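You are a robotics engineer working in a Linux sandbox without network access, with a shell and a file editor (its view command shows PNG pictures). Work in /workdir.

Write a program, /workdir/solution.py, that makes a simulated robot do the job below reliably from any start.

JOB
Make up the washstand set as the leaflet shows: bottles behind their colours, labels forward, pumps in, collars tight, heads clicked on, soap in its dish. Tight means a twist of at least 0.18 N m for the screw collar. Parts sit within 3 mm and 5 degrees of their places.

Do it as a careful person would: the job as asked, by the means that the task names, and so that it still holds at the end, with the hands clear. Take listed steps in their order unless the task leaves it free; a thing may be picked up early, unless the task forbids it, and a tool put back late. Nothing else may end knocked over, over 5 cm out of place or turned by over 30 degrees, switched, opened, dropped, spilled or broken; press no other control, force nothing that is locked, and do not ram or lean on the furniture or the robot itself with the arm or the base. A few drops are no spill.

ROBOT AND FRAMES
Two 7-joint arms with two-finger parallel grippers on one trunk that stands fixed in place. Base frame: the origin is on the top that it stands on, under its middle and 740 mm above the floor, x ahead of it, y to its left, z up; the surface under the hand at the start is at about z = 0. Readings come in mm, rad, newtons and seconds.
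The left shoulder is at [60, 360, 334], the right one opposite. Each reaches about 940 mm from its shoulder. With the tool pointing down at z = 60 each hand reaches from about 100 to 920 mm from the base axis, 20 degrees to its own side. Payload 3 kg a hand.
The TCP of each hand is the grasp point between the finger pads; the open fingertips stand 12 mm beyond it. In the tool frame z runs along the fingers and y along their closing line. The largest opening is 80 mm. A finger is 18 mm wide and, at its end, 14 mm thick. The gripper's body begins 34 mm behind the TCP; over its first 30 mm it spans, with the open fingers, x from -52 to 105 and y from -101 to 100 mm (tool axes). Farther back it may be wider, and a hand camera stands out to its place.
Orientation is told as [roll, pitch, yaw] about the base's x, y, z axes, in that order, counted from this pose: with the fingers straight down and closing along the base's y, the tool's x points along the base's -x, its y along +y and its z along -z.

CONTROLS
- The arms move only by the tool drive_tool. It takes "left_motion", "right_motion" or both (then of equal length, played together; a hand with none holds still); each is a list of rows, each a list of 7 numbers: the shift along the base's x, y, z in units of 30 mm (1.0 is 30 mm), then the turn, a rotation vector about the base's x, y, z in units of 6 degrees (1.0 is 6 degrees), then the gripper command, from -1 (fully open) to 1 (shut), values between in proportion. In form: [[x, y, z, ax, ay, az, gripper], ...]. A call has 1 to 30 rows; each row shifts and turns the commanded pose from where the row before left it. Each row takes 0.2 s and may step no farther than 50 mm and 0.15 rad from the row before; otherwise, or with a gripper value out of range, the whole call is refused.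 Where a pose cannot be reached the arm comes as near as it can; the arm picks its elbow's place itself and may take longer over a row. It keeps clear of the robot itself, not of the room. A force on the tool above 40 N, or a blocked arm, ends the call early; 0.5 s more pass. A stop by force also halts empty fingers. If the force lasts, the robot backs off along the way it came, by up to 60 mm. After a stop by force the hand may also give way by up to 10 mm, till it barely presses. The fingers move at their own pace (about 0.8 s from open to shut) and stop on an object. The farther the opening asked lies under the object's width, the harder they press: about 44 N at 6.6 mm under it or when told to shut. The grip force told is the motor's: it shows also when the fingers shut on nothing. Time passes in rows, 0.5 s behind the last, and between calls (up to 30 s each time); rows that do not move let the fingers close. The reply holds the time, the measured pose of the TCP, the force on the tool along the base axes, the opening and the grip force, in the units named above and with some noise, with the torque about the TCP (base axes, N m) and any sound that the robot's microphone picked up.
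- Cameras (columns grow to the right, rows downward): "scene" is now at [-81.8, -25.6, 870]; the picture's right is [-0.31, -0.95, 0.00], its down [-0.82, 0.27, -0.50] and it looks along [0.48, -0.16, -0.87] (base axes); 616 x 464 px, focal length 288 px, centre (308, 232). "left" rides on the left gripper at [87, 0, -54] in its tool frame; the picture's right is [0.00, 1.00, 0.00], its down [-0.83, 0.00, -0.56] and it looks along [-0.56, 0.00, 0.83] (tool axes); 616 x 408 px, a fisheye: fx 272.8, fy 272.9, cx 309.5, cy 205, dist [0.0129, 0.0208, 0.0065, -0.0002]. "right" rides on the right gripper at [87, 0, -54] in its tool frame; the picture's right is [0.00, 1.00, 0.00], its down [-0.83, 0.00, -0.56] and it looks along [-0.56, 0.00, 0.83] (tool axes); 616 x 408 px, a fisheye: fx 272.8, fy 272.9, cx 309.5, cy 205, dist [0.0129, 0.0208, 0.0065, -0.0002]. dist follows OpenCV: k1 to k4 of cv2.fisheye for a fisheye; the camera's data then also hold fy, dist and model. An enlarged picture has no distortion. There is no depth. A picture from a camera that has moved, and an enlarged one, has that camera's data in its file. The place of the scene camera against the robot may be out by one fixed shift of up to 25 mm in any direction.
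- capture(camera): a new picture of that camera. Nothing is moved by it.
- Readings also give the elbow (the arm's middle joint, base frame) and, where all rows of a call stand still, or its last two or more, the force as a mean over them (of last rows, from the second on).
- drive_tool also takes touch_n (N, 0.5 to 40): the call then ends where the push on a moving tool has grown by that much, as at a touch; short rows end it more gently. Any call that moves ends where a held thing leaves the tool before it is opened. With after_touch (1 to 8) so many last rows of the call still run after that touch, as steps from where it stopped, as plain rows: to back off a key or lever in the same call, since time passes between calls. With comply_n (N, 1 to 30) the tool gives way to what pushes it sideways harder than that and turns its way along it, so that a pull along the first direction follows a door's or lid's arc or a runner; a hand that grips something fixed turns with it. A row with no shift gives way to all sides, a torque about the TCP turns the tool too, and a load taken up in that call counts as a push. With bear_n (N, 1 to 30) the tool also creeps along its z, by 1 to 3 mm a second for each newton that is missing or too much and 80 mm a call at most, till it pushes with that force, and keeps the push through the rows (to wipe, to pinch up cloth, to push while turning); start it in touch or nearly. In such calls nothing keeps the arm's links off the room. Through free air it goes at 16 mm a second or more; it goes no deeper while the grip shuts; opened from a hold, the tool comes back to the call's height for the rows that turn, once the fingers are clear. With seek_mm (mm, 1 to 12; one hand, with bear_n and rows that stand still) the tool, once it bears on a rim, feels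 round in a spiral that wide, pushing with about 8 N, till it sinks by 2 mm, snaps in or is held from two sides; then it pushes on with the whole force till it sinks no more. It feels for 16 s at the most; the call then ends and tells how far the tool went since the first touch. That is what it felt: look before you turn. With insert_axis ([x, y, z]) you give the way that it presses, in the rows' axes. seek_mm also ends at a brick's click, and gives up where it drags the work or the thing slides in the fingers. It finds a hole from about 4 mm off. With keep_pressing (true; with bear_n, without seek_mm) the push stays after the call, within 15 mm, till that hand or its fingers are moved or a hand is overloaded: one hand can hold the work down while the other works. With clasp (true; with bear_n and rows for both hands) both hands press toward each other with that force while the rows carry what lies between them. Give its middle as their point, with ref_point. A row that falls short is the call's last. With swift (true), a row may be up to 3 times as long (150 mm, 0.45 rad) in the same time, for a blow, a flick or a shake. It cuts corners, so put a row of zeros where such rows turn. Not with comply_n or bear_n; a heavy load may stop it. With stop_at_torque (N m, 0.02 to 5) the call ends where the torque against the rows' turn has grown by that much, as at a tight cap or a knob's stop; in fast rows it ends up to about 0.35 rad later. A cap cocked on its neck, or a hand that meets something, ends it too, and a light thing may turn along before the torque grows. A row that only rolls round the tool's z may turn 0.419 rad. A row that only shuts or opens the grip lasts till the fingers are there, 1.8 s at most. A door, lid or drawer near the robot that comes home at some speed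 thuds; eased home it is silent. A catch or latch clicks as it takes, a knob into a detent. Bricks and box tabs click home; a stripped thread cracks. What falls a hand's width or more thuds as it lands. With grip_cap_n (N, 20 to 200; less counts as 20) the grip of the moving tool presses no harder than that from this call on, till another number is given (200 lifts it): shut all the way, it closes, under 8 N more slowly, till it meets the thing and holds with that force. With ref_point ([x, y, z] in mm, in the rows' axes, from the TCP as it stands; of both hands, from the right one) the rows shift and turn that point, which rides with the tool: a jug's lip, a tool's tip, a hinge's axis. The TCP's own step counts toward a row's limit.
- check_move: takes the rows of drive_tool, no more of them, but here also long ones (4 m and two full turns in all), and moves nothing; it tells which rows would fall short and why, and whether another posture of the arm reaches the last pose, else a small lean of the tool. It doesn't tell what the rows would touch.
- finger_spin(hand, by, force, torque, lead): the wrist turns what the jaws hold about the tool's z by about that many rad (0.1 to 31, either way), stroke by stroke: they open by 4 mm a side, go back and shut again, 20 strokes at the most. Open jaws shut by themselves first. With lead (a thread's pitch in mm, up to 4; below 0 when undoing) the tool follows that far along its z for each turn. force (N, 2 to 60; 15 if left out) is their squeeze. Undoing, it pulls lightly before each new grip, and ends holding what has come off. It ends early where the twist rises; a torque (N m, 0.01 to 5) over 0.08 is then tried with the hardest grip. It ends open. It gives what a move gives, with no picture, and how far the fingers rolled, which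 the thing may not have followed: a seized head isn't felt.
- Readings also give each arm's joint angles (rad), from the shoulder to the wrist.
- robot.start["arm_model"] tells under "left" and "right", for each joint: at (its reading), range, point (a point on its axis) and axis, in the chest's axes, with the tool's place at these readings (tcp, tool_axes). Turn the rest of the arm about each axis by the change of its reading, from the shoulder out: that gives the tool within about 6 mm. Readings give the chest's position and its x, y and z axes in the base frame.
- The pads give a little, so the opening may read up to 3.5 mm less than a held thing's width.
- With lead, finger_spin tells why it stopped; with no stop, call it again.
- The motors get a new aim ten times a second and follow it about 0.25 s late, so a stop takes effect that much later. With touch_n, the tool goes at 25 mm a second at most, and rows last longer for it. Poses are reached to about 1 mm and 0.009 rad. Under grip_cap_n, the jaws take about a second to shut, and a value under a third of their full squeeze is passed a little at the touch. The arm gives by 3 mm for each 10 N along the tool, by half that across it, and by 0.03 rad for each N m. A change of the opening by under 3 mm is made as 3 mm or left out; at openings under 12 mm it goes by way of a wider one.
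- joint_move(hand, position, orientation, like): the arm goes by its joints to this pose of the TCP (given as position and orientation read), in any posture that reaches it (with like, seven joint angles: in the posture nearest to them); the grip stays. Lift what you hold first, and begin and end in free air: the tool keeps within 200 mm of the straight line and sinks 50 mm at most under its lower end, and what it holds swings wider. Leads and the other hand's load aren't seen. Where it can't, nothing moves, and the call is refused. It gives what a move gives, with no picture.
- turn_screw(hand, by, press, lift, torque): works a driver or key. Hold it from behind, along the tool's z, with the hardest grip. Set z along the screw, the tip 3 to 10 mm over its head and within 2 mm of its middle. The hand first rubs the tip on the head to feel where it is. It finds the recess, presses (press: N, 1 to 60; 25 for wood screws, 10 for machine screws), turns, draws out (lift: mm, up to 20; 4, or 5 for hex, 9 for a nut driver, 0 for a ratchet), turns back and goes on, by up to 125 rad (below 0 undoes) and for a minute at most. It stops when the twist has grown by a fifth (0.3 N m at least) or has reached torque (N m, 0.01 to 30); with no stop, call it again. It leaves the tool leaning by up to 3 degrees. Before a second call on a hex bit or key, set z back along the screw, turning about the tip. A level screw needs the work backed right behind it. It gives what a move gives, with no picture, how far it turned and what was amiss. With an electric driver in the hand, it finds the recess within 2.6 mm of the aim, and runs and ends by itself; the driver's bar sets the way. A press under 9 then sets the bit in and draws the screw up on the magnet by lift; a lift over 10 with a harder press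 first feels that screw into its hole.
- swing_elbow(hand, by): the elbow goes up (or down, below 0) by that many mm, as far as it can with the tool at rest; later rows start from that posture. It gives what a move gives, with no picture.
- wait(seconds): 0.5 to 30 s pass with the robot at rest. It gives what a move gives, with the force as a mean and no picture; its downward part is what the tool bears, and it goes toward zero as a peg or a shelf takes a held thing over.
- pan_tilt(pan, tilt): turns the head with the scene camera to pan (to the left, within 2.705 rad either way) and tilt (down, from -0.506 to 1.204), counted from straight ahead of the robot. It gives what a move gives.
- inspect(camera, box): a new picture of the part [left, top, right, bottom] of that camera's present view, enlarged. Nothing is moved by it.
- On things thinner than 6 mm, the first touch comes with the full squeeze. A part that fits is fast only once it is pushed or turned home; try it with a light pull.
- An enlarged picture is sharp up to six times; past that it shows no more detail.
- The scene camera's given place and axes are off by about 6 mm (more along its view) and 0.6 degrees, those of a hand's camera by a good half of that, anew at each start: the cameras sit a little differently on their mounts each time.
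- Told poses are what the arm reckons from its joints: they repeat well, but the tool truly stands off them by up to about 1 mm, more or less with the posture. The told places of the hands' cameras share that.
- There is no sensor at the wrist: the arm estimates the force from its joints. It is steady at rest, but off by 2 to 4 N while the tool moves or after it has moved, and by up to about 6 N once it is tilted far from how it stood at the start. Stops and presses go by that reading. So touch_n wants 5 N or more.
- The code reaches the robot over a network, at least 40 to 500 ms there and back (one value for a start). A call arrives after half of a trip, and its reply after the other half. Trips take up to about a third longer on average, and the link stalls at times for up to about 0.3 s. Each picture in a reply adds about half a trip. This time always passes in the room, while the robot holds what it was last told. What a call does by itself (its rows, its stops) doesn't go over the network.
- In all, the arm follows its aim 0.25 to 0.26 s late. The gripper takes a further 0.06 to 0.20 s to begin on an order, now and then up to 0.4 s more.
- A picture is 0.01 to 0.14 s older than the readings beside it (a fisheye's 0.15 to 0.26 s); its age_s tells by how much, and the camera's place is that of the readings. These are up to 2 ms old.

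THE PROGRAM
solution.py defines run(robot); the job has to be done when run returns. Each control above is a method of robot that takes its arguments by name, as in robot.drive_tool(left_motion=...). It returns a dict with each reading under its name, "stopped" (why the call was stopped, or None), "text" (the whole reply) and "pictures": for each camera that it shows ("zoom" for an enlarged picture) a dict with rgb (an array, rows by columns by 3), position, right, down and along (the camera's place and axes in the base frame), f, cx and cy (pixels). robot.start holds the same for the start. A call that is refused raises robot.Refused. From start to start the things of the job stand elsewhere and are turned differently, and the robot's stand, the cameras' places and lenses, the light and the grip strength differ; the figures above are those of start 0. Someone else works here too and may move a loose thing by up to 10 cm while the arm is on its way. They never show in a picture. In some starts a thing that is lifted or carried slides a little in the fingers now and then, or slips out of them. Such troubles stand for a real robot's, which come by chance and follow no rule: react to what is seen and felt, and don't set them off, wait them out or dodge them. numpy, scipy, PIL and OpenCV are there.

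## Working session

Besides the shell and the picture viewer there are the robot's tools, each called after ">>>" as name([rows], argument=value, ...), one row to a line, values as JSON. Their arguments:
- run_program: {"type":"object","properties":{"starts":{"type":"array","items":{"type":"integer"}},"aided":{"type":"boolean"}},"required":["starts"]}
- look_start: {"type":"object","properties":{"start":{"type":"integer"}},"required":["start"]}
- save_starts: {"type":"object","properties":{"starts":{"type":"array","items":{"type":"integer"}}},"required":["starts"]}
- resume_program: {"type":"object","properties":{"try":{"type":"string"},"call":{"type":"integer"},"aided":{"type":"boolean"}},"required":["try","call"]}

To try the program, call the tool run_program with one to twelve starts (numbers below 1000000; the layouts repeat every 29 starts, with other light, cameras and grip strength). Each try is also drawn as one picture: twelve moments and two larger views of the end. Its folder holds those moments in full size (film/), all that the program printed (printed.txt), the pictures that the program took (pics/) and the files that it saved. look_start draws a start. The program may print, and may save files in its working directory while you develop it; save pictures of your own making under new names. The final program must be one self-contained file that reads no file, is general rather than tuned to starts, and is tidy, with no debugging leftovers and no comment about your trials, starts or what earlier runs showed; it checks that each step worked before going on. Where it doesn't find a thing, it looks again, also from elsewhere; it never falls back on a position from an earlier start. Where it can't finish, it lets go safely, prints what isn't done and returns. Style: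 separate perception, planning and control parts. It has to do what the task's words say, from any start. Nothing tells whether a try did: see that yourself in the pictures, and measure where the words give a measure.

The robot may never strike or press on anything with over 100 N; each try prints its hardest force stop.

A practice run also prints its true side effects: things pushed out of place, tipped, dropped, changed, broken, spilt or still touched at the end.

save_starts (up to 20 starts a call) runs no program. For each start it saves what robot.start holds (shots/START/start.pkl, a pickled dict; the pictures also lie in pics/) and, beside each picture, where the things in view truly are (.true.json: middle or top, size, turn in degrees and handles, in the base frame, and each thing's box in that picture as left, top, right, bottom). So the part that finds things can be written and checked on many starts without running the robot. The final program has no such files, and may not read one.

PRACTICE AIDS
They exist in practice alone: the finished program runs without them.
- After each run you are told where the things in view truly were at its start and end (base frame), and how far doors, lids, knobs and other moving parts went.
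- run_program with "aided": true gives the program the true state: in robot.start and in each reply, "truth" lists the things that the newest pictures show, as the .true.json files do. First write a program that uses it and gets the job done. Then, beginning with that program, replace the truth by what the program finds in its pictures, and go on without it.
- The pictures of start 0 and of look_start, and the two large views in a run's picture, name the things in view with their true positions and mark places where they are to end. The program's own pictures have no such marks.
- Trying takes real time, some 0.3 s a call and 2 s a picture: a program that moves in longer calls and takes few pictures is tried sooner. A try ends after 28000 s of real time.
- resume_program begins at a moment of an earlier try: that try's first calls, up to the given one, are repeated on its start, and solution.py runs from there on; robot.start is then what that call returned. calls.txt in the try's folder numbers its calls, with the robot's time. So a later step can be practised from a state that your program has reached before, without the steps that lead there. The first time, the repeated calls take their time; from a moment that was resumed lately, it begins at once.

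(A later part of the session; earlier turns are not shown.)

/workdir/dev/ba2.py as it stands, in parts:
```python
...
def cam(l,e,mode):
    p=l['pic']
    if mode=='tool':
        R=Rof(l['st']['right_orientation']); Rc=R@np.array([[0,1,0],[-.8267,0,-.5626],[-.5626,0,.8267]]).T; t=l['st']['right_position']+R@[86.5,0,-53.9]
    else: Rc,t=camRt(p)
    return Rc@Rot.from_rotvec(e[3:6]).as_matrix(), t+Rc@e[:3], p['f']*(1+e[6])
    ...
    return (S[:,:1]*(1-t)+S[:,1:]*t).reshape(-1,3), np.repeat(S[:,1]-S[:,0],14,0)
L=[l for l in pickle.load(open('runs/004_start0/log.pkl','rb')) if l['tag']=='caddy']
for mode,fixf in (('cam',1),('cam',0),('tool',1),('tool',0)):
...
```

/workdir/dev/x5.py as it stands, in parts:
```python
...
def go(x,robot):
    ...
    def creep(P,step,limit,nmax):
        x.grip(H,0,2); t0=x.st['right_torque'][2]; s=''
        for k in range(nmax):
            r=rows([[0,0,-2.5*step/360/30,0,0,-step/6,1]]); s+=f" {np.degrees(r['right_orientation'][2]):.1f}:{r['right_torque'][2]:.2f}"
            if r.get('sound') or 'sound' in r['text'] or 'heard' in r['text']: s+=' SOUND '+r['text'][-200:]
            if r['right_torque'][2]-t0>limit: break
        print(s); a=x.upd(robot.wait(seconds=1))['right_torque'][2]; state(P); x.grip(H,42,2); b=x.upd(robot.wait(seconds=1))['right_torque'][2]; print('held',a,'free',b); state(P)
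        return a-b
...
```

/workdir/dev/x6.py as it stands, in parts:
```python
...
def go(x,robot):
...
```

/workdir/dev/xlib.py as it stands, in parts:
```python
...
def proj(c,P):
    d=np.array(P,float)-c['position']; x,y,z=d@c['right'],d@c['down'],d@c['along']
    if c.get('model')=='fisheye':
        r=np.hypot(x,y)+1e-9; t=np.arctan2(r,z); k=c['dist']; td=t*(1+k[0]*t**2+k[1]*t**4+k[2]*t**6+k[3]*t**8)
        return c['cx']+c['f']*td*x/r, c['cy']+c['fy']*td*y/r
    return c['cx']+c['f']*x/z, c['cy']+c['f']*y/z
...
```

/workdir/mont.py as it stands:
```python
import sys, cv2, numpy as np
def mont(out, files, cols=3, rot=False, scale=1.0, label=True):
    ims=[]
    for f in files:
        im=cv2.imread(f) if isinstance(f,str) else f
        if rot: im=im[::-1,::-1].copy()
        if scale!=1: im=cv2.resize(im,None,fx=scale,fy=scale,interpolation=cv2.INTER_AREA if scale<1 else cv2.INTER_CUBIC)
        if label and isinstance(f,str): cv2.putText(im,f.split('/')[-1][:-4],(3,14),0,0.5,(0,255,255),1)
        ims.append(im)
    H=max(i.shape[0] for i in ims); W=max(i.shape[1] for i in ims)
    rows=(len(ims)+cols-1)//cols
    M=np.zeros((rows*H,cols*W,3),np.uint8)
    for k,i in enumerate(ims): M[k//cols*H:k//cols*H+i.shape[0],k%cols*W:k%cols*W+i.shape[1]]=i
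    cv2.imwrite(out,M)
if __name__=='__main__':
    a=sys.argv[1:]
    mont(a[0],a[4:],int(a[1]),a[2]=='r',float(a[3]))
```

View /workdir/tmp/a.png

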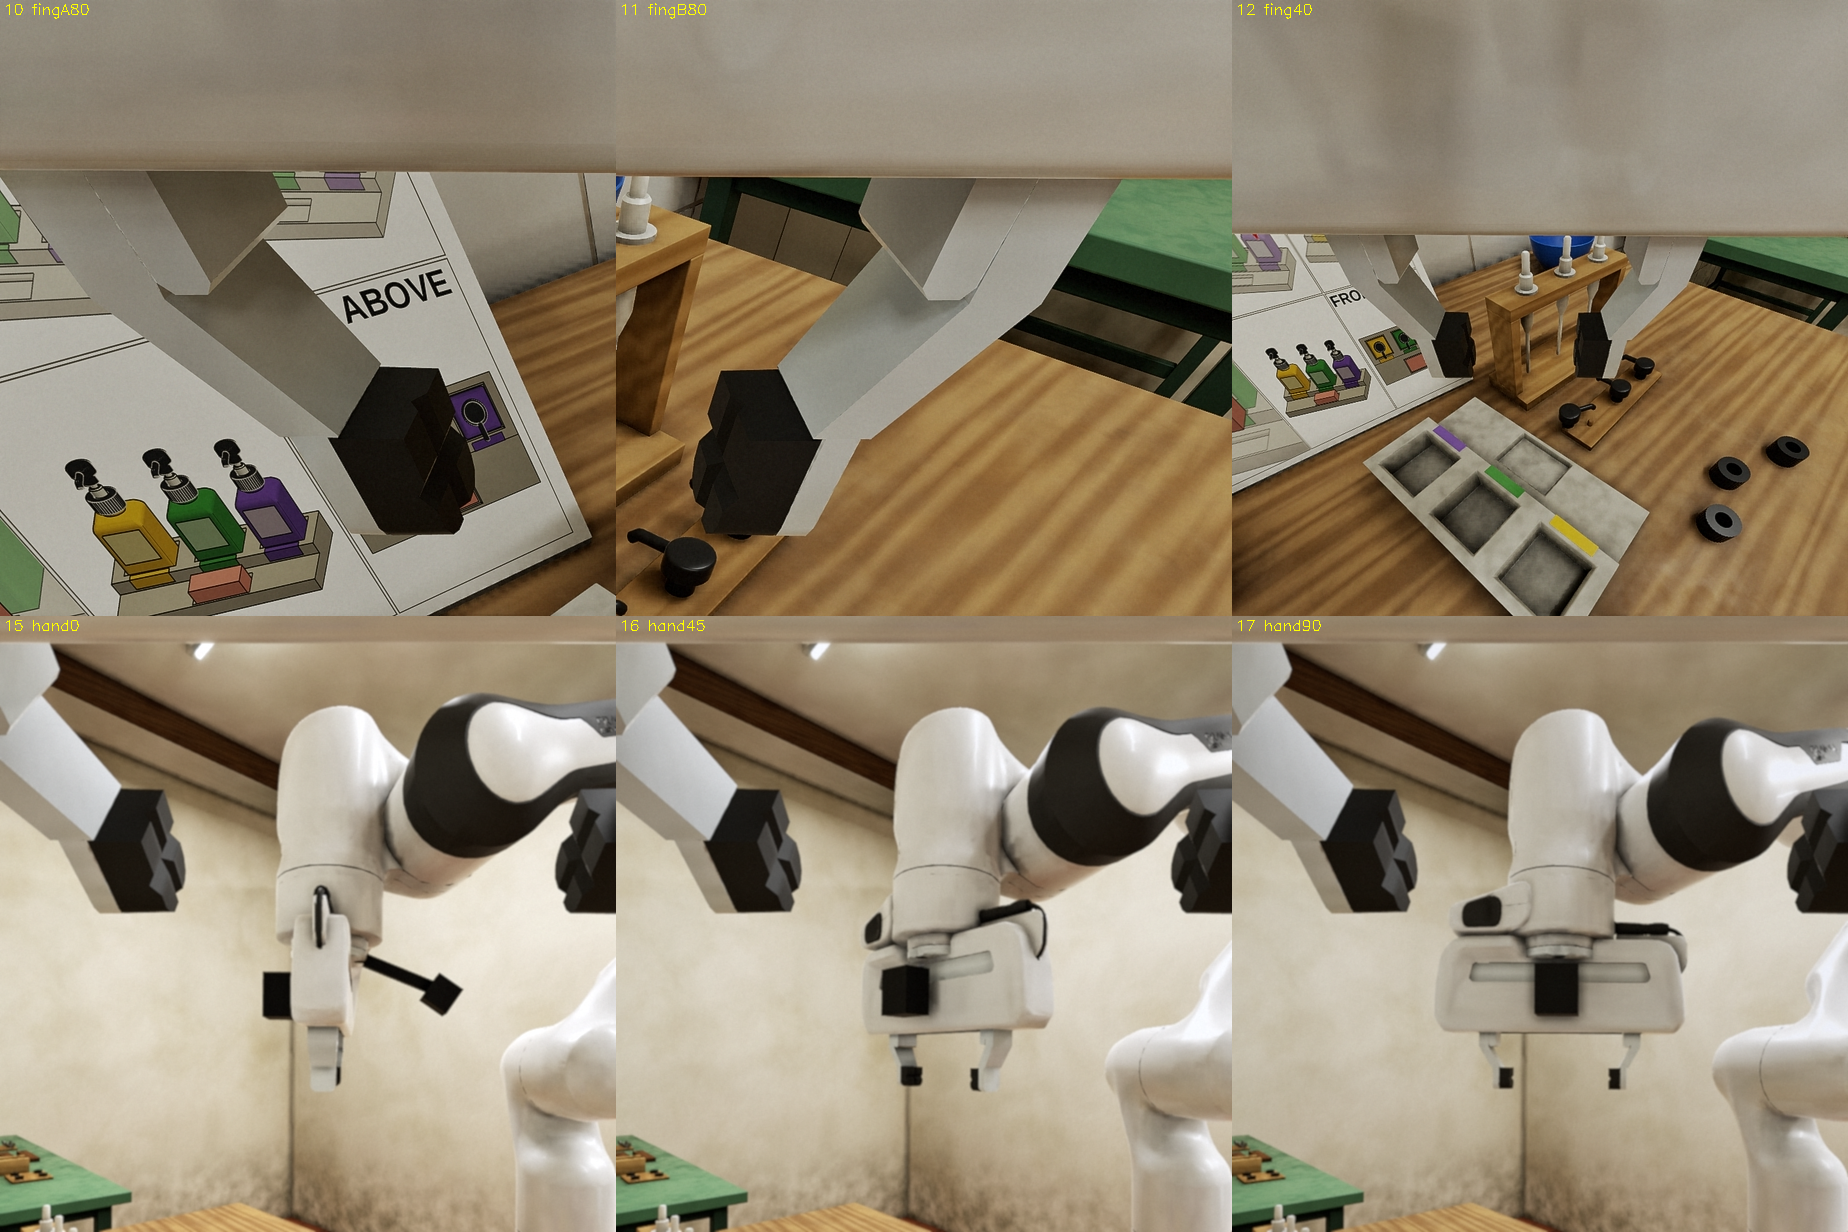

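```bash
mkdir -p /workdir/src; cd /workdir; cat > src/p1_shapes.py <<'E'
"""Makes up the washstand set with the right arm and its hand camera.

The file has five parts: geometry and shapes, perception, planning, control and the job.
Lengths are in mm and angles in rad; a pose is a 4 x 4 matrix in the base frame.
"""
import itertools
from dataclasses import dataclass, field

import cv2
import numpy as np
from scipy.spatial.transform import Rotation

# ======================================================================================
# Geometry and shapes
# ======================================================================================

DEG = np.pi / 180
UP = np.array([0.0, 0.0, 1.0])
TOOL_DOWN = np.diag([-1.0, 1.0, -1.0])
CORNERS = np.array(list(itertools.product((0, 1), repeat=3)))


class Trouble(Exception):
    """A step did not go as planned."""


def turn(axis, angle):
    """Rotation matrices about a coordinate axis (0, 1 or 2), one for each angle."""
    angle = np.asarray(angle, float)
    i, j = (axis + 1) % 3, (axis + 2) % 3
    matrix = np.zeros(angle.shape + (3, 3))
    matrix[..., axis, axis] = 1
    matrix[..., i, i] = matrix[..., j, j] = np.cos(angle)
    matrix[..., j, i] = np.sin(angle)
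    matrix[..., i, j] = -np.sin(angle)
    return matrix


def make_pose(position=(0, 0, 0), rotation=np.eye(3)):
    position, rotation = np.asarray(position, float), np.asarray(rotation, float)
    pose = np.zeros(np.broadcast_shapes(position.shape[:-1], rotation.shape[:-2]) + (4, 4))
    pose[..., :3, :3], pose[..., :3, 3], pose[..., 3, 3] = rotation, position, 1
    return pose


def flat_pose(x, y, z=0.0, yaw=0.0):
    return make_pose((x, y, z), turn(2, yaw))


def tool_rotation(heading, lean):
    """The tool pointing down, camera opposite the heading, wrist leaning toward the heading."""
    return turn(2, heading) @ turn(1, lean) @ TOOL_DOWN


def inverse(pose):
    return np.linalg.inv(pose)


def place(pose, points):
    return np.asarray(points, float) @ pose[:3, :3].T + pose[:3, 3]


def shifted(pose, offset):
    return make_pose(offset) @ pose


def raised(pose, height):
    return shifted(pose, height * UP)


def spun(pose, centre, angle):
    """The pose turned about the vertical line through a point."""
    return make_pose(centre, turn(2, angle)) @ shifted(pose, -np.asarray(centre))


def wrap(angle, period=2 * np.pi):
    return (angle + period / 2) % period - period / 2


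def unit(vectors):
    return vectors / np.maximum(np.linalg.norm(vectors, axis=-1, keepdims=True), 1e-12)


def yaw_of(pose):
    return np.arctan2(pose[..., 1, 0], pose[..., 0, 0])


def tilt_of(pose):
    return np.arccos(np.clip(pose[..., 2, 2], -1, 1))


def rotation_vector(rotation):
    return Rotation.from_matrix(rotation).as_rotvec()


def from_rotation_vector(vector):
    return Rotation.from_rotvec(vector).as_matrix()


def angle_between(a, b):
    return np.linalg.norm(rotation_vector(a[:3, :3].T @ b[:3, :3]))


def box(x, y, z):
    """A box as its lowest and highest corner; a single number means that far to both sides."""
    return np.array([span if np.ndim(span) else (-span, span) for span in (x, y, z)], float).T


def box_corners(extent):
    return extent[CORNERS, np.arange(3)]


def box_skin(extent, step):
    """Points on the top and the sides of a box."""
    counts = np.ceil((extent[1] - extent[0]) / step).astype(int) + 1
    grid = np.stack(np.meshgrid(*map(np.linspace, extent[0], extent[1], counts)), -1).reshape(-1, 3)
    on_top_or_side = (grid == extent[1]).any(1) | (grid[:, :2] == extent[0, :2]).any(1)
    return grid[on_top_or_side]


def ring(radius, z, count=36):
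    angles = np.linspace(0, 2 * np.pi, count, endpoint=False)
    return np.stack([radius * np.cos(angles), radius * np.sin(angles), np.full(count, z)], 1)


def lathe(*profile):
    """Corners of a round convex body, from (radius, z) pairs."""
    return np.vstack([ring(radius, z) for radius, z in profile])


def rounded_box(half_x, half_y, bottom, top, radius):
    slopes = np.linspace(-np.pi / 2, np.pi / 2, 9)
    ball = np.vstack([ring(np.cos(s), np.sin(s), 16) for s in slopes]).round(6)
    core = box(half_x - radius, half_y - radius, (bottom + radius, top - radius))
    return np.vstack([corner + radius * ball[(ball * (2 * side - 1) >= 0).all(1)]
                      for corner, side in zip(box_corners(core), CORNERS)])


def tube(start, end, radius):
    start, end = np.array(start, float), np.array(end, float)
    across = np.linalg.svd((end - start)[None])[2][1:]
    rim = ring(radius, 0, 12)[:, :2] @ across
    return np.vstack([start + rim, end + rim])


def loop(points):
    """The edges of a closed polygon, as pairs of points."""
    points = np.asarray(points, float)
    return np.stack([points, np.roll(points, -1, 0)], 1)


def rectangle(x, y, half_x, half_y, z):
    return loop([(x - half_x, y - half_y, z), (x + half_x, y - half_y, z),
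                 (x + half_x, y + half_y, z), (x - half_x, y + half_y, z)])


@dataclass
class Shape:
    """A thing's form in its own frame."""
    pieces: list                 # convex point sets whose union gives the outline
    boxes: list                  # a coarse hull, for hiding and for collisions
    creases: np.ndarray = field(default_factory=lambda: np.zeros((0, 2, 3)))

    def __post_init__(self):
        corners = np.vstack([box_corners(extent) for extent in self.boxes])
        self.bounds = np.array([corners.min(0), corners.max(0)])
        self.middle = self.bounds.mean(0)
        self.radius = np.linalg.norm(self.bounds[1] - self.middle)
E
cat > dev/look_hand.py <<'E'
import sys,pickle; sys.path.insert(0,'.')
exec(open('src/p1_shapes.py').read())
from mont import mont
L=pickle.load(open('runs/004_start0/log.pkl','rb'))
def tool(st): return make_pose(st['right_position'],Rotation.from_euler('xyz',st['right_orientation']).as_matrix()@TOOL_DOWN)
def pj(p,P):
    d=P-p['position']; z=d@p['along']; return np.stack([p['cx']-.5+p['f']*(d@p['right'])/z,p['cy']-.5+p['f']*(d@p['down'])/z],1)
ims=[]
for i in (15,17,18):
    l=L[i]; T=tool(l['st']); p=l['pic']
    # ortho view in the plane through the tool axis facing the camera
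    v=inverse(T)[:3,:3]@(p['position']-T[:3,3]); ax=0 if abs(v[1])>abs(v[0]) else 1
    s=3; a,b=np.meshgrid(np.arange(-120,120,1/s),np.arange(-170,20,1/s)); P=np.zeros(a.shape+(3,)); P[...,ax]=a; P[...,2]=b
    uv=pj(p,place(T,P.reshape(-1,3))).astype(np.float32).reshape(a.shape+(2,))
    im=cv2.remap(p['rgb'],uv[...,0],uv[...,1],cv2.INTER_CUBIC)[:,:,::-1].copy(); print(i,ax,v.round())
    for x in range(-120,120,20): cv2.line(im,((x+120)*s,0),((x+120)*s,999),(255,255,0),1); cv2.putText(im,str(x),((x+120)*s,10),0,.4,(0,0,255))
    for z in range(-160,20,20): cv2.line(im,(0,(z+170)*s),(999,(z+170)*s),(255,255,0),1); cv2.putText(im,str(z),(0,(z+170)*s),0,.4,(0,0,255))
    ims.append(im)
mont('tmp/a.png',ims[:2],2)
E
python3 dev/look_hand.py
```

```text
15 0 [ 30. 415. -10.]
17 1 [-415.   30.  -10.]
18 1 [415. -29. -11.]
```

View /workdir/tmp/a.png

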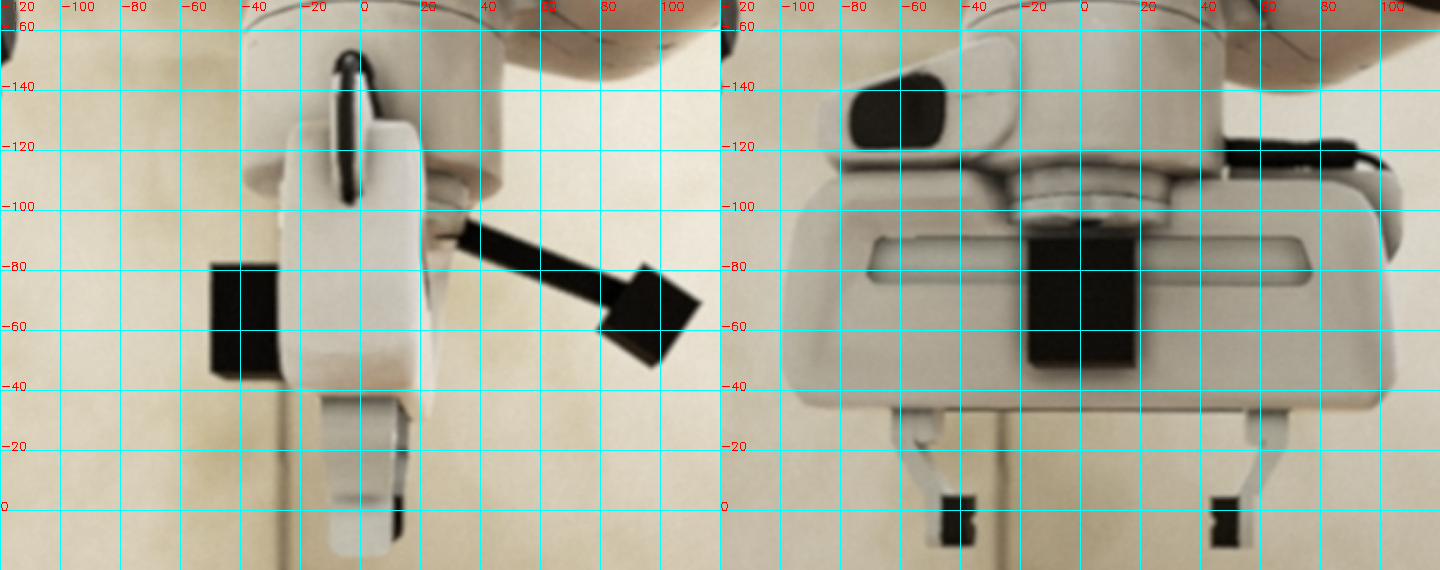

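```bash
cd /workdir; cat > dev/colstat.py <<'E'
import pickle,json,numpy as np,cv2,sys
sys.path.insert(0,'dev')
from xlib import proj
import collections
S=collections.defaultdict(list)
def chroma(rgb):
    l=np.log(rgb.astype(np.float32)+6); return l[...,0]-l[...,1], l[...,2]-l[...,1], l.max(-1)
for s in range(20):
    d=pickle.load(open(f'shots/{s}/start.pkl','rb'))
    for c in ('right','scene'):
        p=d['pictures'][c]; a,b,v=chroma(cv2.GaussianBlur(p['rgb'],(0,0),.7))
        X,Y=np.meshgrid(np.arange(150,600,10),np.arange(-550,-100,10)); uv=np.array([proj(p,(x,y,0)) for x,y in zip(X.ravel(),Y.ravel())]).astype(int)
        ok=(uv[:,0]>40)&(uv[:,0]<576)&(uv[:,1]>5)&(uv[:,1]<(270 if c=='right' else 460)); uv=uv[ok]
        A,B,V=[m[uv[:,1],uv[:,0]] for m in (a,b,v)]; k=(B<-.3)&(A>.1)&(A<.6)
        w=np.array([np.median(m[k]) for m in (A,B,V)])
        S['wood '+c].append(w); S['woodlo '+c].append([np.percentile(m[k],2) for m in (A,B,V)]-w); S['woodhi '+c].append([np.percentile(m[k],98) for m in (A,B,V)]-w)
        j=json.load(open(f'shots/{s}/pics/000_{c}.true.json')); j=j if isinstance(j,list) else j.get('things',j)
        for t in j:
            P=np.array(t['centre'],float); n=t['name']
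            if 'insert' in n: P[2]=128
            if 'bottle' in n: P[2]=75
            if 'caddy' in n:
                y=np.radians(t['yaw']); P+=[80*np.cos(y)+45*np.sin(y),80*np.sin(y)-45*np.cos(y),0]
            u,vv=map(int,proj(p,P))
            if c=='scene' and not('bottle' in n or 'soap' in n): continue
            if 30<u<586 and 3<vv<(270 if c=='right' else 460):
                S[n+' '+c].append([np.median(m[vv-2:vv+3,u-2:u+3]) for m in (a,b,v)]-w)
np.set_printoptions(precision=2,suppress=True,linewidth=200)
for k,v in sorted(S.items()):
    v=np.array(v); print(f'{k:32s}',len(v),'a',np.percentile(v[:,0],[5,25,50,75,95]),'b',np.percentile(v[:,1],[5,25,50,75,95]),'v',np.percentile(v[:,2],[5,25,50,75,95]))
E
python3 dev/colstat.py
```

```text
cement caddy right               20 a [-0.28 -0.27 -0.25 -0.24 -0.22] b [0.34 0.36 0.39 0.41 0.43] v [0.07 0.15 0.2  0.27 0.32]
green pump bottle right          1 a [-1.07 -1.07 -1.07 -1.07 -1.07] b [-0.48 -0.48 -0.48 -0.48 -0.48] v [-0.19 -0.19 -0.19 -0.19 -0.19]
green pump bottle scene          20 a [-1.31 -1.18 -1.12 -1.07 -1.02] b [-0.65 -0.54 -0.47 -0.39 -0.37] v [-1.75 -0.43 -0.13  0.01  0.1 ]
peg board right                  13 a [-0.26 -0.09  0.02  0.08  0.2 ] b [-0.18 -0.11  0.13  0.22  0.37] v [-2.19 -2.07 -1.53 -1.28 -0.44]
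pink soap cake right             10 a [-0.07 -0.05 -0.01  0.02  0.08] b [0.31 0.32 0.34 0.37 0.4 ] v [0.26 0.32 0.37 0.41 0.47]
pink soap cake scene             20 a [-0.1  -0.03  0.01  0.06  0.1 ] b [0.29 0.31 0.33 0.36 0.42] v [0.31 0.37 0.43 0.48 0.54]
pump head right                  57 a [-0.28 -0.22 -0.15 -0.02  0.05] b [-0.08  0.12  0.25  0.35  0.41] v [-1.62 -1.48 -1.4  -1.28 -0.68]
pump insert right                12 a [-0.29 -0.28 -0.27 -0.25 -0.24] b [0.43 0.44 0.45 0.45 0.49] v [0.25 0.27 0.3  0.36 0.46]
pump stand right                 5 a [-0.14 -0.13 -0.12 -0.07  0.  ] b [-0.05  0.15  0.25  0.26  0.26] v [-0.26 -0.04 -0.03  0.07  0.21]
purple pump bottle right         7 a [0.11 0.12 0.15 0.18 0.2 ] b [1.17 1.19 1.2  1.27 1.37] v [-0.48 -0.32 -0.18 -0.12 -0.02]
purple pump bottle scene         20 a [0.07 0.11 0.14 0.17 0.22] b [1.18 1.25 1.3  1.35 1.37] v [-0.58 -0.3  -0.15 -0.    0.08]
screw collar right               54 a [-0.29 -0.24 -0.16 -0.02  0.07] b [0.14 0.24 0.35 0.4  0.45] v [-2.61 -2.18 -1.82 -1.64 -1.39]
washstand set leaflet right      5 a [-0.31 -0.28 -0.26 -0.25 -0.21] b [0.35 0.4  0.42 0.46 0.47] v [0.05 0.16 0.24 0.36 0.36]
wood right                       20 a [0.25 0.28 0.29 0.32 0.4 ] b [-0.63 -0.57 -0.54 -0.52 -0.47] v [4.68 4.97 5.01 5.1  5.22]
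wood scene                       20 a [0.27 0.3  0.31 0.34 0.37] b [-0.6  -0.58 -0.54 -0.52 -0.46] v [4.75 4.93 4.99 5.06 5.16]
woodhi right                     20 a [0.08 0.09 0.1  0.11 0.15] b [0.11 0.14 0.19 0.23 0.33] v [0.15 0.19 0.23 0.26 0.31]
woodhi scene                     20 a [0.07 0.09 0.1  0.11 0.12] b [0.12 0.15 0.18 0.22 0.28] v [0.2  0.22 0.25 0.28 0.33]
woodlo right                     20 a [-0.22 -0.17 -0.12 -0.09 -0.08] b [-0.43 -0.27 -0.22 -0.19 -0.15] v [-1.23 -1.07 -0.94 -0.77 -0.65]
woodlo scene                     20 a [-0.21 -0.14 -0.12 -0.1  -0.07] b [-0.31 -0.26 -0.22 -0.19 -0.16] v [-0.89 -0.84 -0.77 -0.68 -0.59]
yellow pump bottle scene         20 a [-0.17 -0.14 -0.13 -0.1  -0.05] b [-1.52 -1.18 -1.06 -0.99 -0.86] v [0.24 0.32 0.36 0.46 0.55]
```

```bash
cd /workdir; cat > src/p2_see.py <<'E'


# ======================================================================================
# Perception
# ======================================================================================

CAMERA_IN_TOOL = make_pose((86.4, 0, -53.9), [[0, -0.8267, -0.5626], [1, 0, 0], [0, -0.5626, 0.8267]])
COARSE = (14, 10, 7, 5, 3.5)     # how far an outline looks for its edges, step by step
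FINE = (2.5, 1.6, 1.0, 0.7, 0.7)


def ramp(values, low, high):
    return np.clip((values - low) / (high - low), 0, 1)


# How like a colour a pixel is, from its red/green, blue/green and brightness against the wood's.
COLOURS = {
    'yellow': lambda r, b, v: ramp(-b - r, 0.4, 0.8) * ramp(r, -0.6, -0.4) * ramp(v, -1.3, -0.9),
    'green': lambda r, b, v: ramp(-r - 0.5 * b, 0.35, 0.65) * ramp(r, -0.35, -0.55) * ramp(b, 0.5, 0.3),
    'purple': lambda r, b, v: ramp(b, 0.55, 0.85) * ramp(r, -0.3, -0.15),
    'pink': lambda r, b, v: (ramp(r + 0.55 * b, 0.06, 0.15) * ramp(r, 0.45, 0.3) * ramp(b, 0.02, 0.16)
                             * ramp(b, 0.75, 0.6) * ramp(v, -0.8, -0.5)),
    'black': lambda r, b, v: ramp(v - 0.9 * np.clip(b, -0.3, 0.45), -0.8, -1.3) * ramp(b, 0.9, 0.7)
                             * ramp(r, -0.7, -0.5),
    'pale': lambda r, b, v: (ramp(b - r, 0.25, 0.5) * ramp(b, 0.8, 0.65) * ramp(r, -0.55, -0.42)
                             * ramp(r, -0.04, -0.12) * ramp(v, -1.0, -0.6)),
    'wood': lambda r, b, v: (ramp(b - r, 0.5, 0.3) * ramp(b, -0.65, -0.45) * ramp(abs(r + 0.4 * b), 0.22, 0.12)
                             * ramp(v, -1.5, -1.1)),
}


def tints(rgb):
    logs = np.log(cv2.GaussianBlur(rgb.astype(np.float32), (0, 0), 0.7) + 6)
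    return np.dstack([logs[..., 0] - logs[..., 1], logs[..., 2] - logs[..., 1], logs.max(2)])


def read(image, pixels):
    """The image's values at pixel places given as rows of (column, row) pairs."""
    return cv2.remap(image, pixels.astype(np.float32), None, cv2.INTER_LINEAR, borderMode=cv2.BORDER_REPLICATE)


def to_pixels(lens, local):
    """Projects points that are given in the camera's axes."""
    x, y, z = np.moveaxis(local, -1, 0)
    if lens.get('model') == 'fisheye':
        across = np.hypot(x, y) + 1e-9
        angle = np.minimum(np.arctan2(across, z), 1.5)
        gain = angle * np.polyval(np.r_[lens['dist'][::-1], 1], angle ** 2) / across
    else:
        gain = 1 / np.maximum(z, 1.0)
    return np.stack([lens['cx'] - 0.5 + lens['f'] * gain * x,
                     lens['cy'] - 0.5 + lens.get('fy', lens['f']) * gain * y], -1)


def blocked(eye, points, blockers):
    """Which of the points lie behind or inside any of the (pose, boxes) pairs, seen from the eye."""
    hidden = np.zeros(len(points), bool)
    for pose, boxes in blockers:
        back, boxes = inverse(pose), np.array(boxes)
        start = place(back, eye)
        way = place(back, points) - start
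        way[abs(way) < 1e-9] = 1e-9
        low, high = ((boxes[:, side, None] - start) / way for side in (0, 1))
        enter, leave = np.minimum(low, high).max(2), np.maximum(low, high).min(2)
        hidden |= ((enter < leave) & (enter < 1) & (leave > 0)).any(0)
    return hidden


@dataclass
class Calibration:
    """What is learnt about the hand camera at the start."""
    mount: np.ndarray = field(default_factory=lambda: np.eye(4))   # its true pose against the told one
    wood: np.ndarray = None                                        # the table's tints


class Picture:
    """A picture of the hand camera, with the hand as it stood."""

    def __init__(self, data, calibration, hand):
        self.rgb, self.calibration, self.hand = data['rgb'], calibration, hand
        self.lens = {key: value for key, value in data.items() if key != 'rgb'}
        left, _, right = np.linalg.svd(np.stack([data['right'], data['down'], data['along']], 1))
        self.told = make_pose(data['position'], left @ right)
        self.maps = {}

    @property
    def camera(self):
        return self.told @ self.calibration.mount

    @property
    def eye(self):
        return self.camera[:3, 3]

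    def project(self, points):
        camera = self.camera
        return to_pixels(self.lens, (points - camera[:3, 3]) @ camera[:3, :3])

    def shows(self, points, blockers=()):
        pixels = self.project(points)
        inside = ((pixels > 4) & (pixels < np.array(self.rgb.shape[1::-1]) - 5)).all(1)
        inside &= unit(points - self.eye) @ self.camera[:3, 2] > 0.5
        inside[inside] = ~blocked(self.eye, points[inside], [self.hand, *blockers])
        return inside

    def map(self, name):
        """The smoothed picture ('rgb'), or how like a colour each pixel is."""
        if name not in self.maps:
            if name == 'rgb':
                self.maps[name] = cv2.GaussianBlur(self.rgb.astype(np.float32), (0, 0), 0.8)
            else:
                against_wood = np.moveaxis(tints(self.rgb) - self.calibration.wood, 2, 0)
                self.maps[name] = COLOURS[name](*against_wood).astype(np.float32)
        return self.maps[name]

    def likeness(self, colour, points):
        return read(self.map(colour), self.project(points)[None])[0]


def spread_along(edges, lengths, step):
    """Evenly spaced points on the edges, and the edge that each lies on."""
    ends = np.cumsum(lengths)
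    marks = np.arange(step / 2, ends[-1], step)
    index = np.searchsorted(ends, marks)
    share = ((ends[index] - marks) / lengths[index])[:, None]
    return edges[index, 0] * share + edges[index, 1] * (1 - share), index


def outline(picture, shape, pose, count=160):
    """Points of the shape's outline and creases: places, outward normals in the picture, which are outline."""
    pieces = [place(pose, piece) for piece in shape.pieces]
    mask = np.zeros(picture.rgb.shape[:2], np.uint8)
    edges = []
    for piece in pieces:
        pixels = np.clip(picture.project(piece), -1e4, 1e4).astype(np.float32)
        hull = cv2.convexHull(pixels, clockwise=False, returnPoints=False)[:, 0]
        cv2.fillConvexPoly(mask, np.round(pixels[hull] * 16).astype(np.int32), 1, shift=4)
        edges.append(loop(piece[hull]))
    outer_count = sum(map(len, edges))
    edges = np.vstack(edges + [place(pose, shape.creases)])
    along = np.diff(picture.project(edges), axis=1)[:, 0]
    lengths = np.linalg.norm(along, axis=1) + 1e-9
    points, index = spread_along(edges, lengths, lengths.sum() / count)
    normals, outer = unit(along[index])[:, ::-1] * (1, -1), index < outer_count
    covered = read(mask, (picture.project(points) + 2.5 * normals)[None])[0] > 0
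    keep = ~(outer & covered)
    return points[keep], normals[keep], outer[keep]


@dataclass
class Edges:
    """Edges found next to a shape's outline in one picture."""
    points: np.ndarray       # on the shape
    slopes: np.ndarray       # mm that the outline moves outward for a mm that a point moves
    offsets: np.ndarray      # mm from the outline out to the edge
    strengths: np.ndarray
    contrasts: np.ndarray    # the thing's colour inside the outline less that outside; nan at creases
    pixel: float             # mm for a pixel
    total: int               # outline points, the hidden ones too


def find_edges(picture, shape, colour, pose, reach, blockers):
    points, normals, outer = outline(picture, shape, pose)
    total = len(points)
    shown = picture.shows(points, blockers)
    if shown.sum() < 8:
        return None
    points, normals, outer = points[shown], normals[shown], outer[shown]
    pixels = picture.project(points)
    slopes = np.stack([((picture.project(points + 0.1 * axis) - pixels) * normals).sum(1) / 0.1
                       for axis in np.eye(3)], 1)
    scales = np.linalg.norm(slopes, axis=1)
    steps = np.maximum(reach * scales, 2.5) / 10
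    line = pixels[:, None] + normals[:, None] * (steps[:, None] * np.arange(-15, 16))[..., None]

    rgb, own = read(picture.map('rgb'), line), read(picture.map(colour), line)
    change = np.linalg.norm(rgb[:, 6:27] - rgb[:, 4:25], axis=2) / np.minimum(2 * steps, 2.5)[:, None]
    sums = np.cumsum(own, 1)
    fall = (sums[:, 4:25] - sums[:, 0:21] - sums[:, 9:30] + sums[:, 5:26]) / 4
    belief = np.where(outer[:, None], 0.08 + np.maximum(fall, 0), 0.5)
    softened = change / (change + 0.25 * rgb[:, 5:26].mean(2) + 8)
    best = (softened * belief * np.exp(-0.5 * (np.arange(-10, 11) / 8) ** 2))[:, 1:-1].argmax(1) + 1
    rows = np.arange(len(points))
    for _ in range(3):
        best = np.clip(best + change[rows[:, None], best[:, None] + (-1, 0, 1)].argmax(1) - 1, 1, 19)
    before, peak, after = (change[rows, best + side] for side in (-1, 0, 1))
    between = np.clip(0.5 * (after - before) / np.maximum(2 * peak - before - after, 1e-6), -1, 1)
    strengths = ramp(softened[rows, best], 0.04, 0.2) * ramp(belief[rows, best], -0.1, 0.4)

    gap = np.maximum(1.2 * scales, 2)[:, None] * normals
    inner, beyond = read(picture.map(colour), np.stack([pixels - gap, pixels + gap]))
    return Edges(points, slopes / scales[:, None], (best + between - 10) * steps / scales, strengths,
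                 np.where(outer, inner - beyond, np.nan), 1 / np.median(scales), total)


@dataclass
class Fit:
    pose: np.ndarray
    seen: float = 0.0        # share of the outline that is in view
    contrast: float = 0.0    # how much the thing's colour ends at the outline
    sharp: float = 0.0       # share of the outline in view with an edge right on it

    @property
    def score(self):
        return (self.contrast + self.sharp) / 2 * min(1.0, self.seen / 0.25)


def fit_pose(pictures, shape, colour, pose, slack, blockers=(), reaches=COARSE + FINE,
             axes=np.eye(3), mount_slack=None):
    """Moves the shape from a first pose till its outline lies on the pictures' edges.

    slack tells how far the pose may be out, along and about the given axes. With mount_slack
    the camera's mount is corrected in the same go.
    """
    first, calibration = pose, pictures[0].calibration
    firmness = 1 / np.r_[slack, np.full(6, 1e-6) if mount_slack is None else mount_slack] ** 2
    found = []
    for reach in reaches:
        centre = place(pose, shape.middle)
        own = [] if shape.pieces else [(pose, [extent + [[0.4], [-0.4]] for extent in shape.boxes])]
        found = [(picture, find_edges(picture, shape, colour, pose, reach, [*blockers, *own]))
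                 for picture in pictures]
        found = [(picture, edges) for picture, edges in found if edges]
        if not found:
            return Fit(pose)
        rates = np.vstack([np.hstack([
            edges.slopes @ axes, np.cross(edges.points - centre, edges.slopes) @ axes,
            -edges.slopes @ picture.camera[:3, :3],
            -np.cross(edges.points - picture.eye, edges.slopes) @ picture.camera[:3, :3]])
            for picture, edges in found])
        offsets = np.concatenate([edges.offsets for _, edges in found])
        noise = np.concatenate([np.full(len(edges.points), max(0.15, 0.6 * edges.pixel, reach / 5))
                                for _, edges in found])
        trust = np.concatenate([edges.strengths * 30 / edges.total for _, edges in found]) / noise ** 2
        drift = np.r_[(centre - place(first, shape.middle)) @ axes,
                      rotation_vector(pose[:3, :3] @ first[:3, :3].T) @ axes,
                      calibration.mount[:3, 3], rotation_vector(calibration.mount[:3, :3])]
        drift[6:] *= mount_slack is not None
        step = np.zeros(12)
        for width in (4, 2, 1.5, 1.5):
            weights = trust / (1 + ((offsets - rates @ step) / (width * noise)) ** 2) ** 2
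            step = np.linalg.solve((rates.T * weights) @ rates + np.diag(firmness),
                                   rates.T @ (weights * offsets) - firmness * drift)
        move = make_pose(centre + axes @ step[:3], from_rotation_vector(axes @ step[3:6]))
        pose = move @ shifted(pose, -centre)
        if mount_slack is not None:
            calibration.mount = calibration.mount @ make_pose(step[6:9], from_rotation_vector(step[9:]))
    sharp = np.concatenate([(abs(e.offsets) < max(0.45, 1.2 * e.pixel)) & (e.strengths > 0.15) for _, e in found])
    contrasts = np.concatenate([edges.contrasts for _, edges in found])
    contrasts = contrasts[~np.isnan(contrasts)] if shape.pieces else sharp
    seen = max(len(edges.points) / edges.total for _, edges in found)
    return Fit(pose, seen, contrasts.mean() if len(contrasts) else 0.0, sharp.mean())
E
cat > src/p1b_models.py <<'E'


def rounded_square(half, radius, z):
    quarter = np.linspace(0, np.pi / 2, 7)
    arc = np.stack([half - radius * (1 - np.cos(quarter)), half - radius * (1 - np.sin(quarter)), np.full(7, z)], 1)
    return np.vstack([arc @ turn(2, k * np.pi / 2).T for k in range(4)])


def hand_boxes(opening):
    """The right hand in the tool frame: four boxes for the fingers, then its body and camera."""
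    fingers = [np.sort(extent * (1, side, 1), 0) for side in (-1, 1) for extent in (
        box(9.5, (opening / 2, opening / 2 + 15), (-6, 12)),
        box(10.5, (opening / 2 + 3, opening / 2 + 27), (-34, -6)))]
    return fingers + [box(21, 102, (-60, -34)), box(29, 105, (-125, -60)), box((-52, 0), 19, (-82, -43)),
                      box((0, 80), 6, (-98, -64)), box((74, 110), 14, (-82, -45)),
                      box(45, (-90, 45), (-160, -108)), box(45, 45, (-300, -160))]


def hand_screens(opening):
    """What of the hand hides things from its camera, with a small margin."""
    fingers = [np.sort(extent * (1, side, 1), 0) for side in (-1, 1) for extent in (
        box(10.5, (opening / 2 - 2, opening / 2 + 16), (-7, 13)),
        box(10.5, (opening / 2 + 3, opening / 2 + 22), (-18, -6)),
        box(11.5, (opening / 2 + 8, opening / 2 + 28), (-34, -16)))]
    return fingers + [box((-30, 22), 105, (-110, -33))]
E
cat > dev/measure.py <<'E'
import sys,pickle; sys.path.insert(0,'.')
for f in ('p1_shapes','p1b_models','p2_see'): exec(open(f'src/{f}.py').read())
from mont import mont
from scipy.optimize import least_squares
np.set_printoptions(precision=2,suppress=True,linewidth=200)
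def tool(st): return make_pose(st['right_position'],Rotation.from_euler('xyz',st['right_orientation']).as_matrix()@TOOL_DOWN)
cal=Calibration(make_pose((-4.2,-.55,-2.2),from_rotation_vector(np.radians([-.02,-.48,.26]))),np.array([.33,-.62,4.85]))
LOG={r:pickle.load(open(f'runs/00{r}_start0/log.pkl','rb')) for r in (4,5,6,7,8)}
def pic(r,i):
    l=LOG[r][i]; p=Picture(l['pic'],cal,(tool(l['st']),hand_screens(l['st']['right_grip_width']))); p.st=l['st']; return p
def truth(p,name,near=None):
    ts=[t for t in p.st['truth'] if name in t['name']]
    c=tool(p.st)[:3,3] if near is None else near
    return min(ts,key=lambda t:np.linalg.norm(np.array(t['centre'])[:2]-c[:2]))
def draw(p,shape,colour,pose,blockers=(),reach=1.,text=''):
    im=p.rgb[:,:,::-1].copy()
    own=[] if shape.pieces else [(pose,[e+[[.4],[-.4]] for e in shape.boxes])]
    pts,n,o=outline(p,shape,pose,400); ok=p.shows(pts,[*blockers,*own])
    for uv,k in zip(p.project(pts),ok): cv2.circle(im,tuple(np.round(uv*16).astype(int).clip(-1e5,1e5).astype(int)),14,(255,255,0) if k else (0,0,255),-1,cv2.LINE_AA,4)
    im=im[::-1,::-1].copy(); cv2.putText(im,text,(3,16),0,.55,(0,255,255),1); return im
def refine(build,g,views,colour,free,iters=4):
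    """views: list of [pics, pose, slack, blockers]; fits shape numbers g together with the poses."""
    g=np.array(g,float); g0=g.copy()
    for it in range(iters):
        sh=build(g); obs=[]
        for v in views:
            f=fit_pose(v[0],sh,colour,v[1],np.array(v[2])/ (1 if it==0 else 3),v[3],COARSE+FINE if it==0 else FINE); v[1]=f.pose
            for p in v[0]:
                e=find_edges(p,sh,colour,f.pose,1.5 if it<2 else .8,v[3])
                if not e: continue
                k=e.strengths>.5; outer=~np.isnan(e.contrasts)
                obs.append((p,v,p.project(e.points+e.slopes*e.offsets[:,None])[k],outer[k],e.pixel))
        def res(x):
            gg=g.copy(); gg[free]=x[:len(free)]; sh=build(gg); out=[]; D=x[len(free):].reshape(-1,6)
            for p,v,q,outer,px in obs:
                d=D[[id(w) for w in views].index(id(v))]; T=make_pose(v[1][:3,3]+d[:3],from_rotation_vector(d[3:])@v[1][:3,:3])
                best=np.full(len(q),1e9)
                for pc in sh.pieces:
                    uv=p.project(place(T,pc)); h=uv[cv2.convexHull(uv.astype(np.float32),returnPoints=False)[:,0]]; t=unit(np.roll(h,-1,0)-h); n=t[:,::-1]*(1,-1)
                    best=np.minimum(best,((q[:,None]-h)*n).sum(2).max(1))
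                if len(sh.creases):
                    h=p.project(place(T,sh.creases))[:,0]; h=h[cv2.convexHull(h.astype(np.float32),returnPoints=False)[:,0]]; t=unit(np.roll(h,-1,0)-h); n=t[:,::-1]*(1,-1)
                    best=np.where(outer,best,((q[:,None]-h)*n).sum(2).max(1))
                out.append(best*px)
            return np.concatenate(out+[(x[:len(free)]-g0[free])*.08]+[d/np.array(v[2])*.3 for d,v in zip(D,views)])
        r=least_squares(res,np.r_[g[free],np.zeros(6*len(views))],loss='soft_l1',f_scale=.1,diff_step=None,x_scale=np.r_[np.ones(len(free)),np.tile([1,1,1,.02,.02,.02],len(views))],max_nfev=12)
        g[free]=r.x[:len(free)]
        for d,v in zip(r.x[len(free):].reshape(-1,6),views): v[1]=make_pose(v[1][:3,3]+d[:3],from_rotation_vector(d[3:])@v[1][:3,:3])
        print(it,g,np.median(abs(r.fun)).round(3),np.percentile(abs(r.fun),90).round(3))
    for v in views: print(v[1][:3,3],np.degrees(yaw_of(v[1])).round(1),np.degrees(tilt_of(v[1])).round(1))
    return g
E
cat > dev/m_bottle.py <<'E'
exec(open('dev/measure.py').read())
def build(g):
    h,rv,rb,z1,z2,h2,z3,h3,rn,zt,rm,rt=g
    body=np.vstack([rounded_square(h-rb,max(rv-rb,.5),0),rounded_square(h-.3*rb,max(rv-.3*rb,.5),.3*rb),rounded_square(h,rv,rb),rounded_square(h,rv,z1),rounded_square(h2,rv,z2),rounded_square(h3,rv,z3)])
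    return Shape([body,lathe((rn,z3),(rn,zt)),lathe((rt,zt-11),(rt,zt-4))],[box(26,26,(0,92)),box(12,12,(92,113))],loop(ring(rm,zt)))
g=[26,5,2,82,88,24.5,92,21,11.5,113,8.5,12]
ims=[]; gs=[]
for col,i in (('yellow',0),('green',4),('purple',8)):
    views=[]
    for k in (0,1,3):
        p=pic(5,i+k); t=truth(p,col); T=flat_pose(*t['centre'][:2],t['centre'][2]-56.5,t['yaw']*DEG)
        if k==0: T[2,3]=0
        if k==3: T[2,3]=12
        bl=[(flat_pose(432,-274,0,50*DEG),[box(122,(-6.3,73),(0,36.5))])] if k==3 else []
        print(t['centre'],t['yaw'])
        views.append([[p],T,[5,5,.2 if k!=1 else 3,.004,.004,.1] if k!=1 else [5,5,3,.03,.03,.1],bl])
    gg=refine(build,g,views,col,list(range(12)),3)
    ims+=[draw(v[0][0],build(gg),col,v[1],v[3]) for v in views]
mont('tmp/a.png',ims[:6],3)
E
time python3 dev/m_bottle.py
```

```text
[255.0, 68.0, 57.0] 28.0
[254.0, 69.0, 211.0] 28.0
[354.0, -312.0, 69.0] 50.0
0 [ 26.03   3.7    6.5   83.67  87.45  25.16  92.5   21.6   11.72 112.92   8.85  11.87] 0.041 0.174
1 [ 26.03   3.96   7.66  83.34  87.52  25.28  92.05  22.27  11.78 113.27   8.82  11.77] 0.033 0.152
2 [ 26.     3.89   8.1   83.39  86.97  25.41  92.33  22.05  11.73 113.42   8.81  11.7 ] 0.056 0.19
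[254.81  68.15   0.61] 27.7 0.3
[252.94  68.74 154.17] 28.2 0.3
[ 353.23 -311.56   12.14] 49.8 0.2
[140.0, 29.0, 57.0] -28.0
[141.0, 29.0, 211.0] -28.0
[405.0, -250.0, 69.0] 50.0
0 [ 26.05   3.53   2.89  82.46  87.63  24.65  91.97  21.09  11.91 112.12   8.94  11.81] 0.062 0.292
1 [ 25.82   2.88   5.16  83.94  88.53  24.2   93.26  20.06  11.9  112.3    8.92  11.85] 0.061 0.254
2 [ 25.92   3.14   4.72  83.46  87.75  24.52  92.7   20.2   11.96 111.89   8.95  11.96] 0.055 0.265
[141.52  28.28   0.41] -28.2 0.3
[141.02  28.83 154.92] -28.1 0.1
[ 405.65 -249.41   11.95] 49.7 0.1
[329.0, -16.0, 57.0] -161.0
[329.0, -16.0, 211.0] -161.0
[456.0, -190.0, 69.0] 50.0
0 [ 25.9    3.01   5.1   84.19  88.3   24.63  93.46  20.25  12.02 112.64   8.92  11.98] 0.05 0.235
1 [ 25.87   3.02   6.72  84.45  89.35  24.36  94.07  20.13  11.96 113.04   8.89  12.14] 0.051 0.24
2 [ 26.03   3.74   7.06  83.63  87.54  25.23  93.56  21.02  11.97 113.04   8.9   12.21] 0.062 0.218
[329.35 -15.8    0.47] -160.9 0.1
[329.03 -15.62 154.47] -161.2 0.2
[ 456.08 -189.51   12.24] 50.2 0.1
real	0m5.543s
user	0m5.337s
sys	0m0.297s
```

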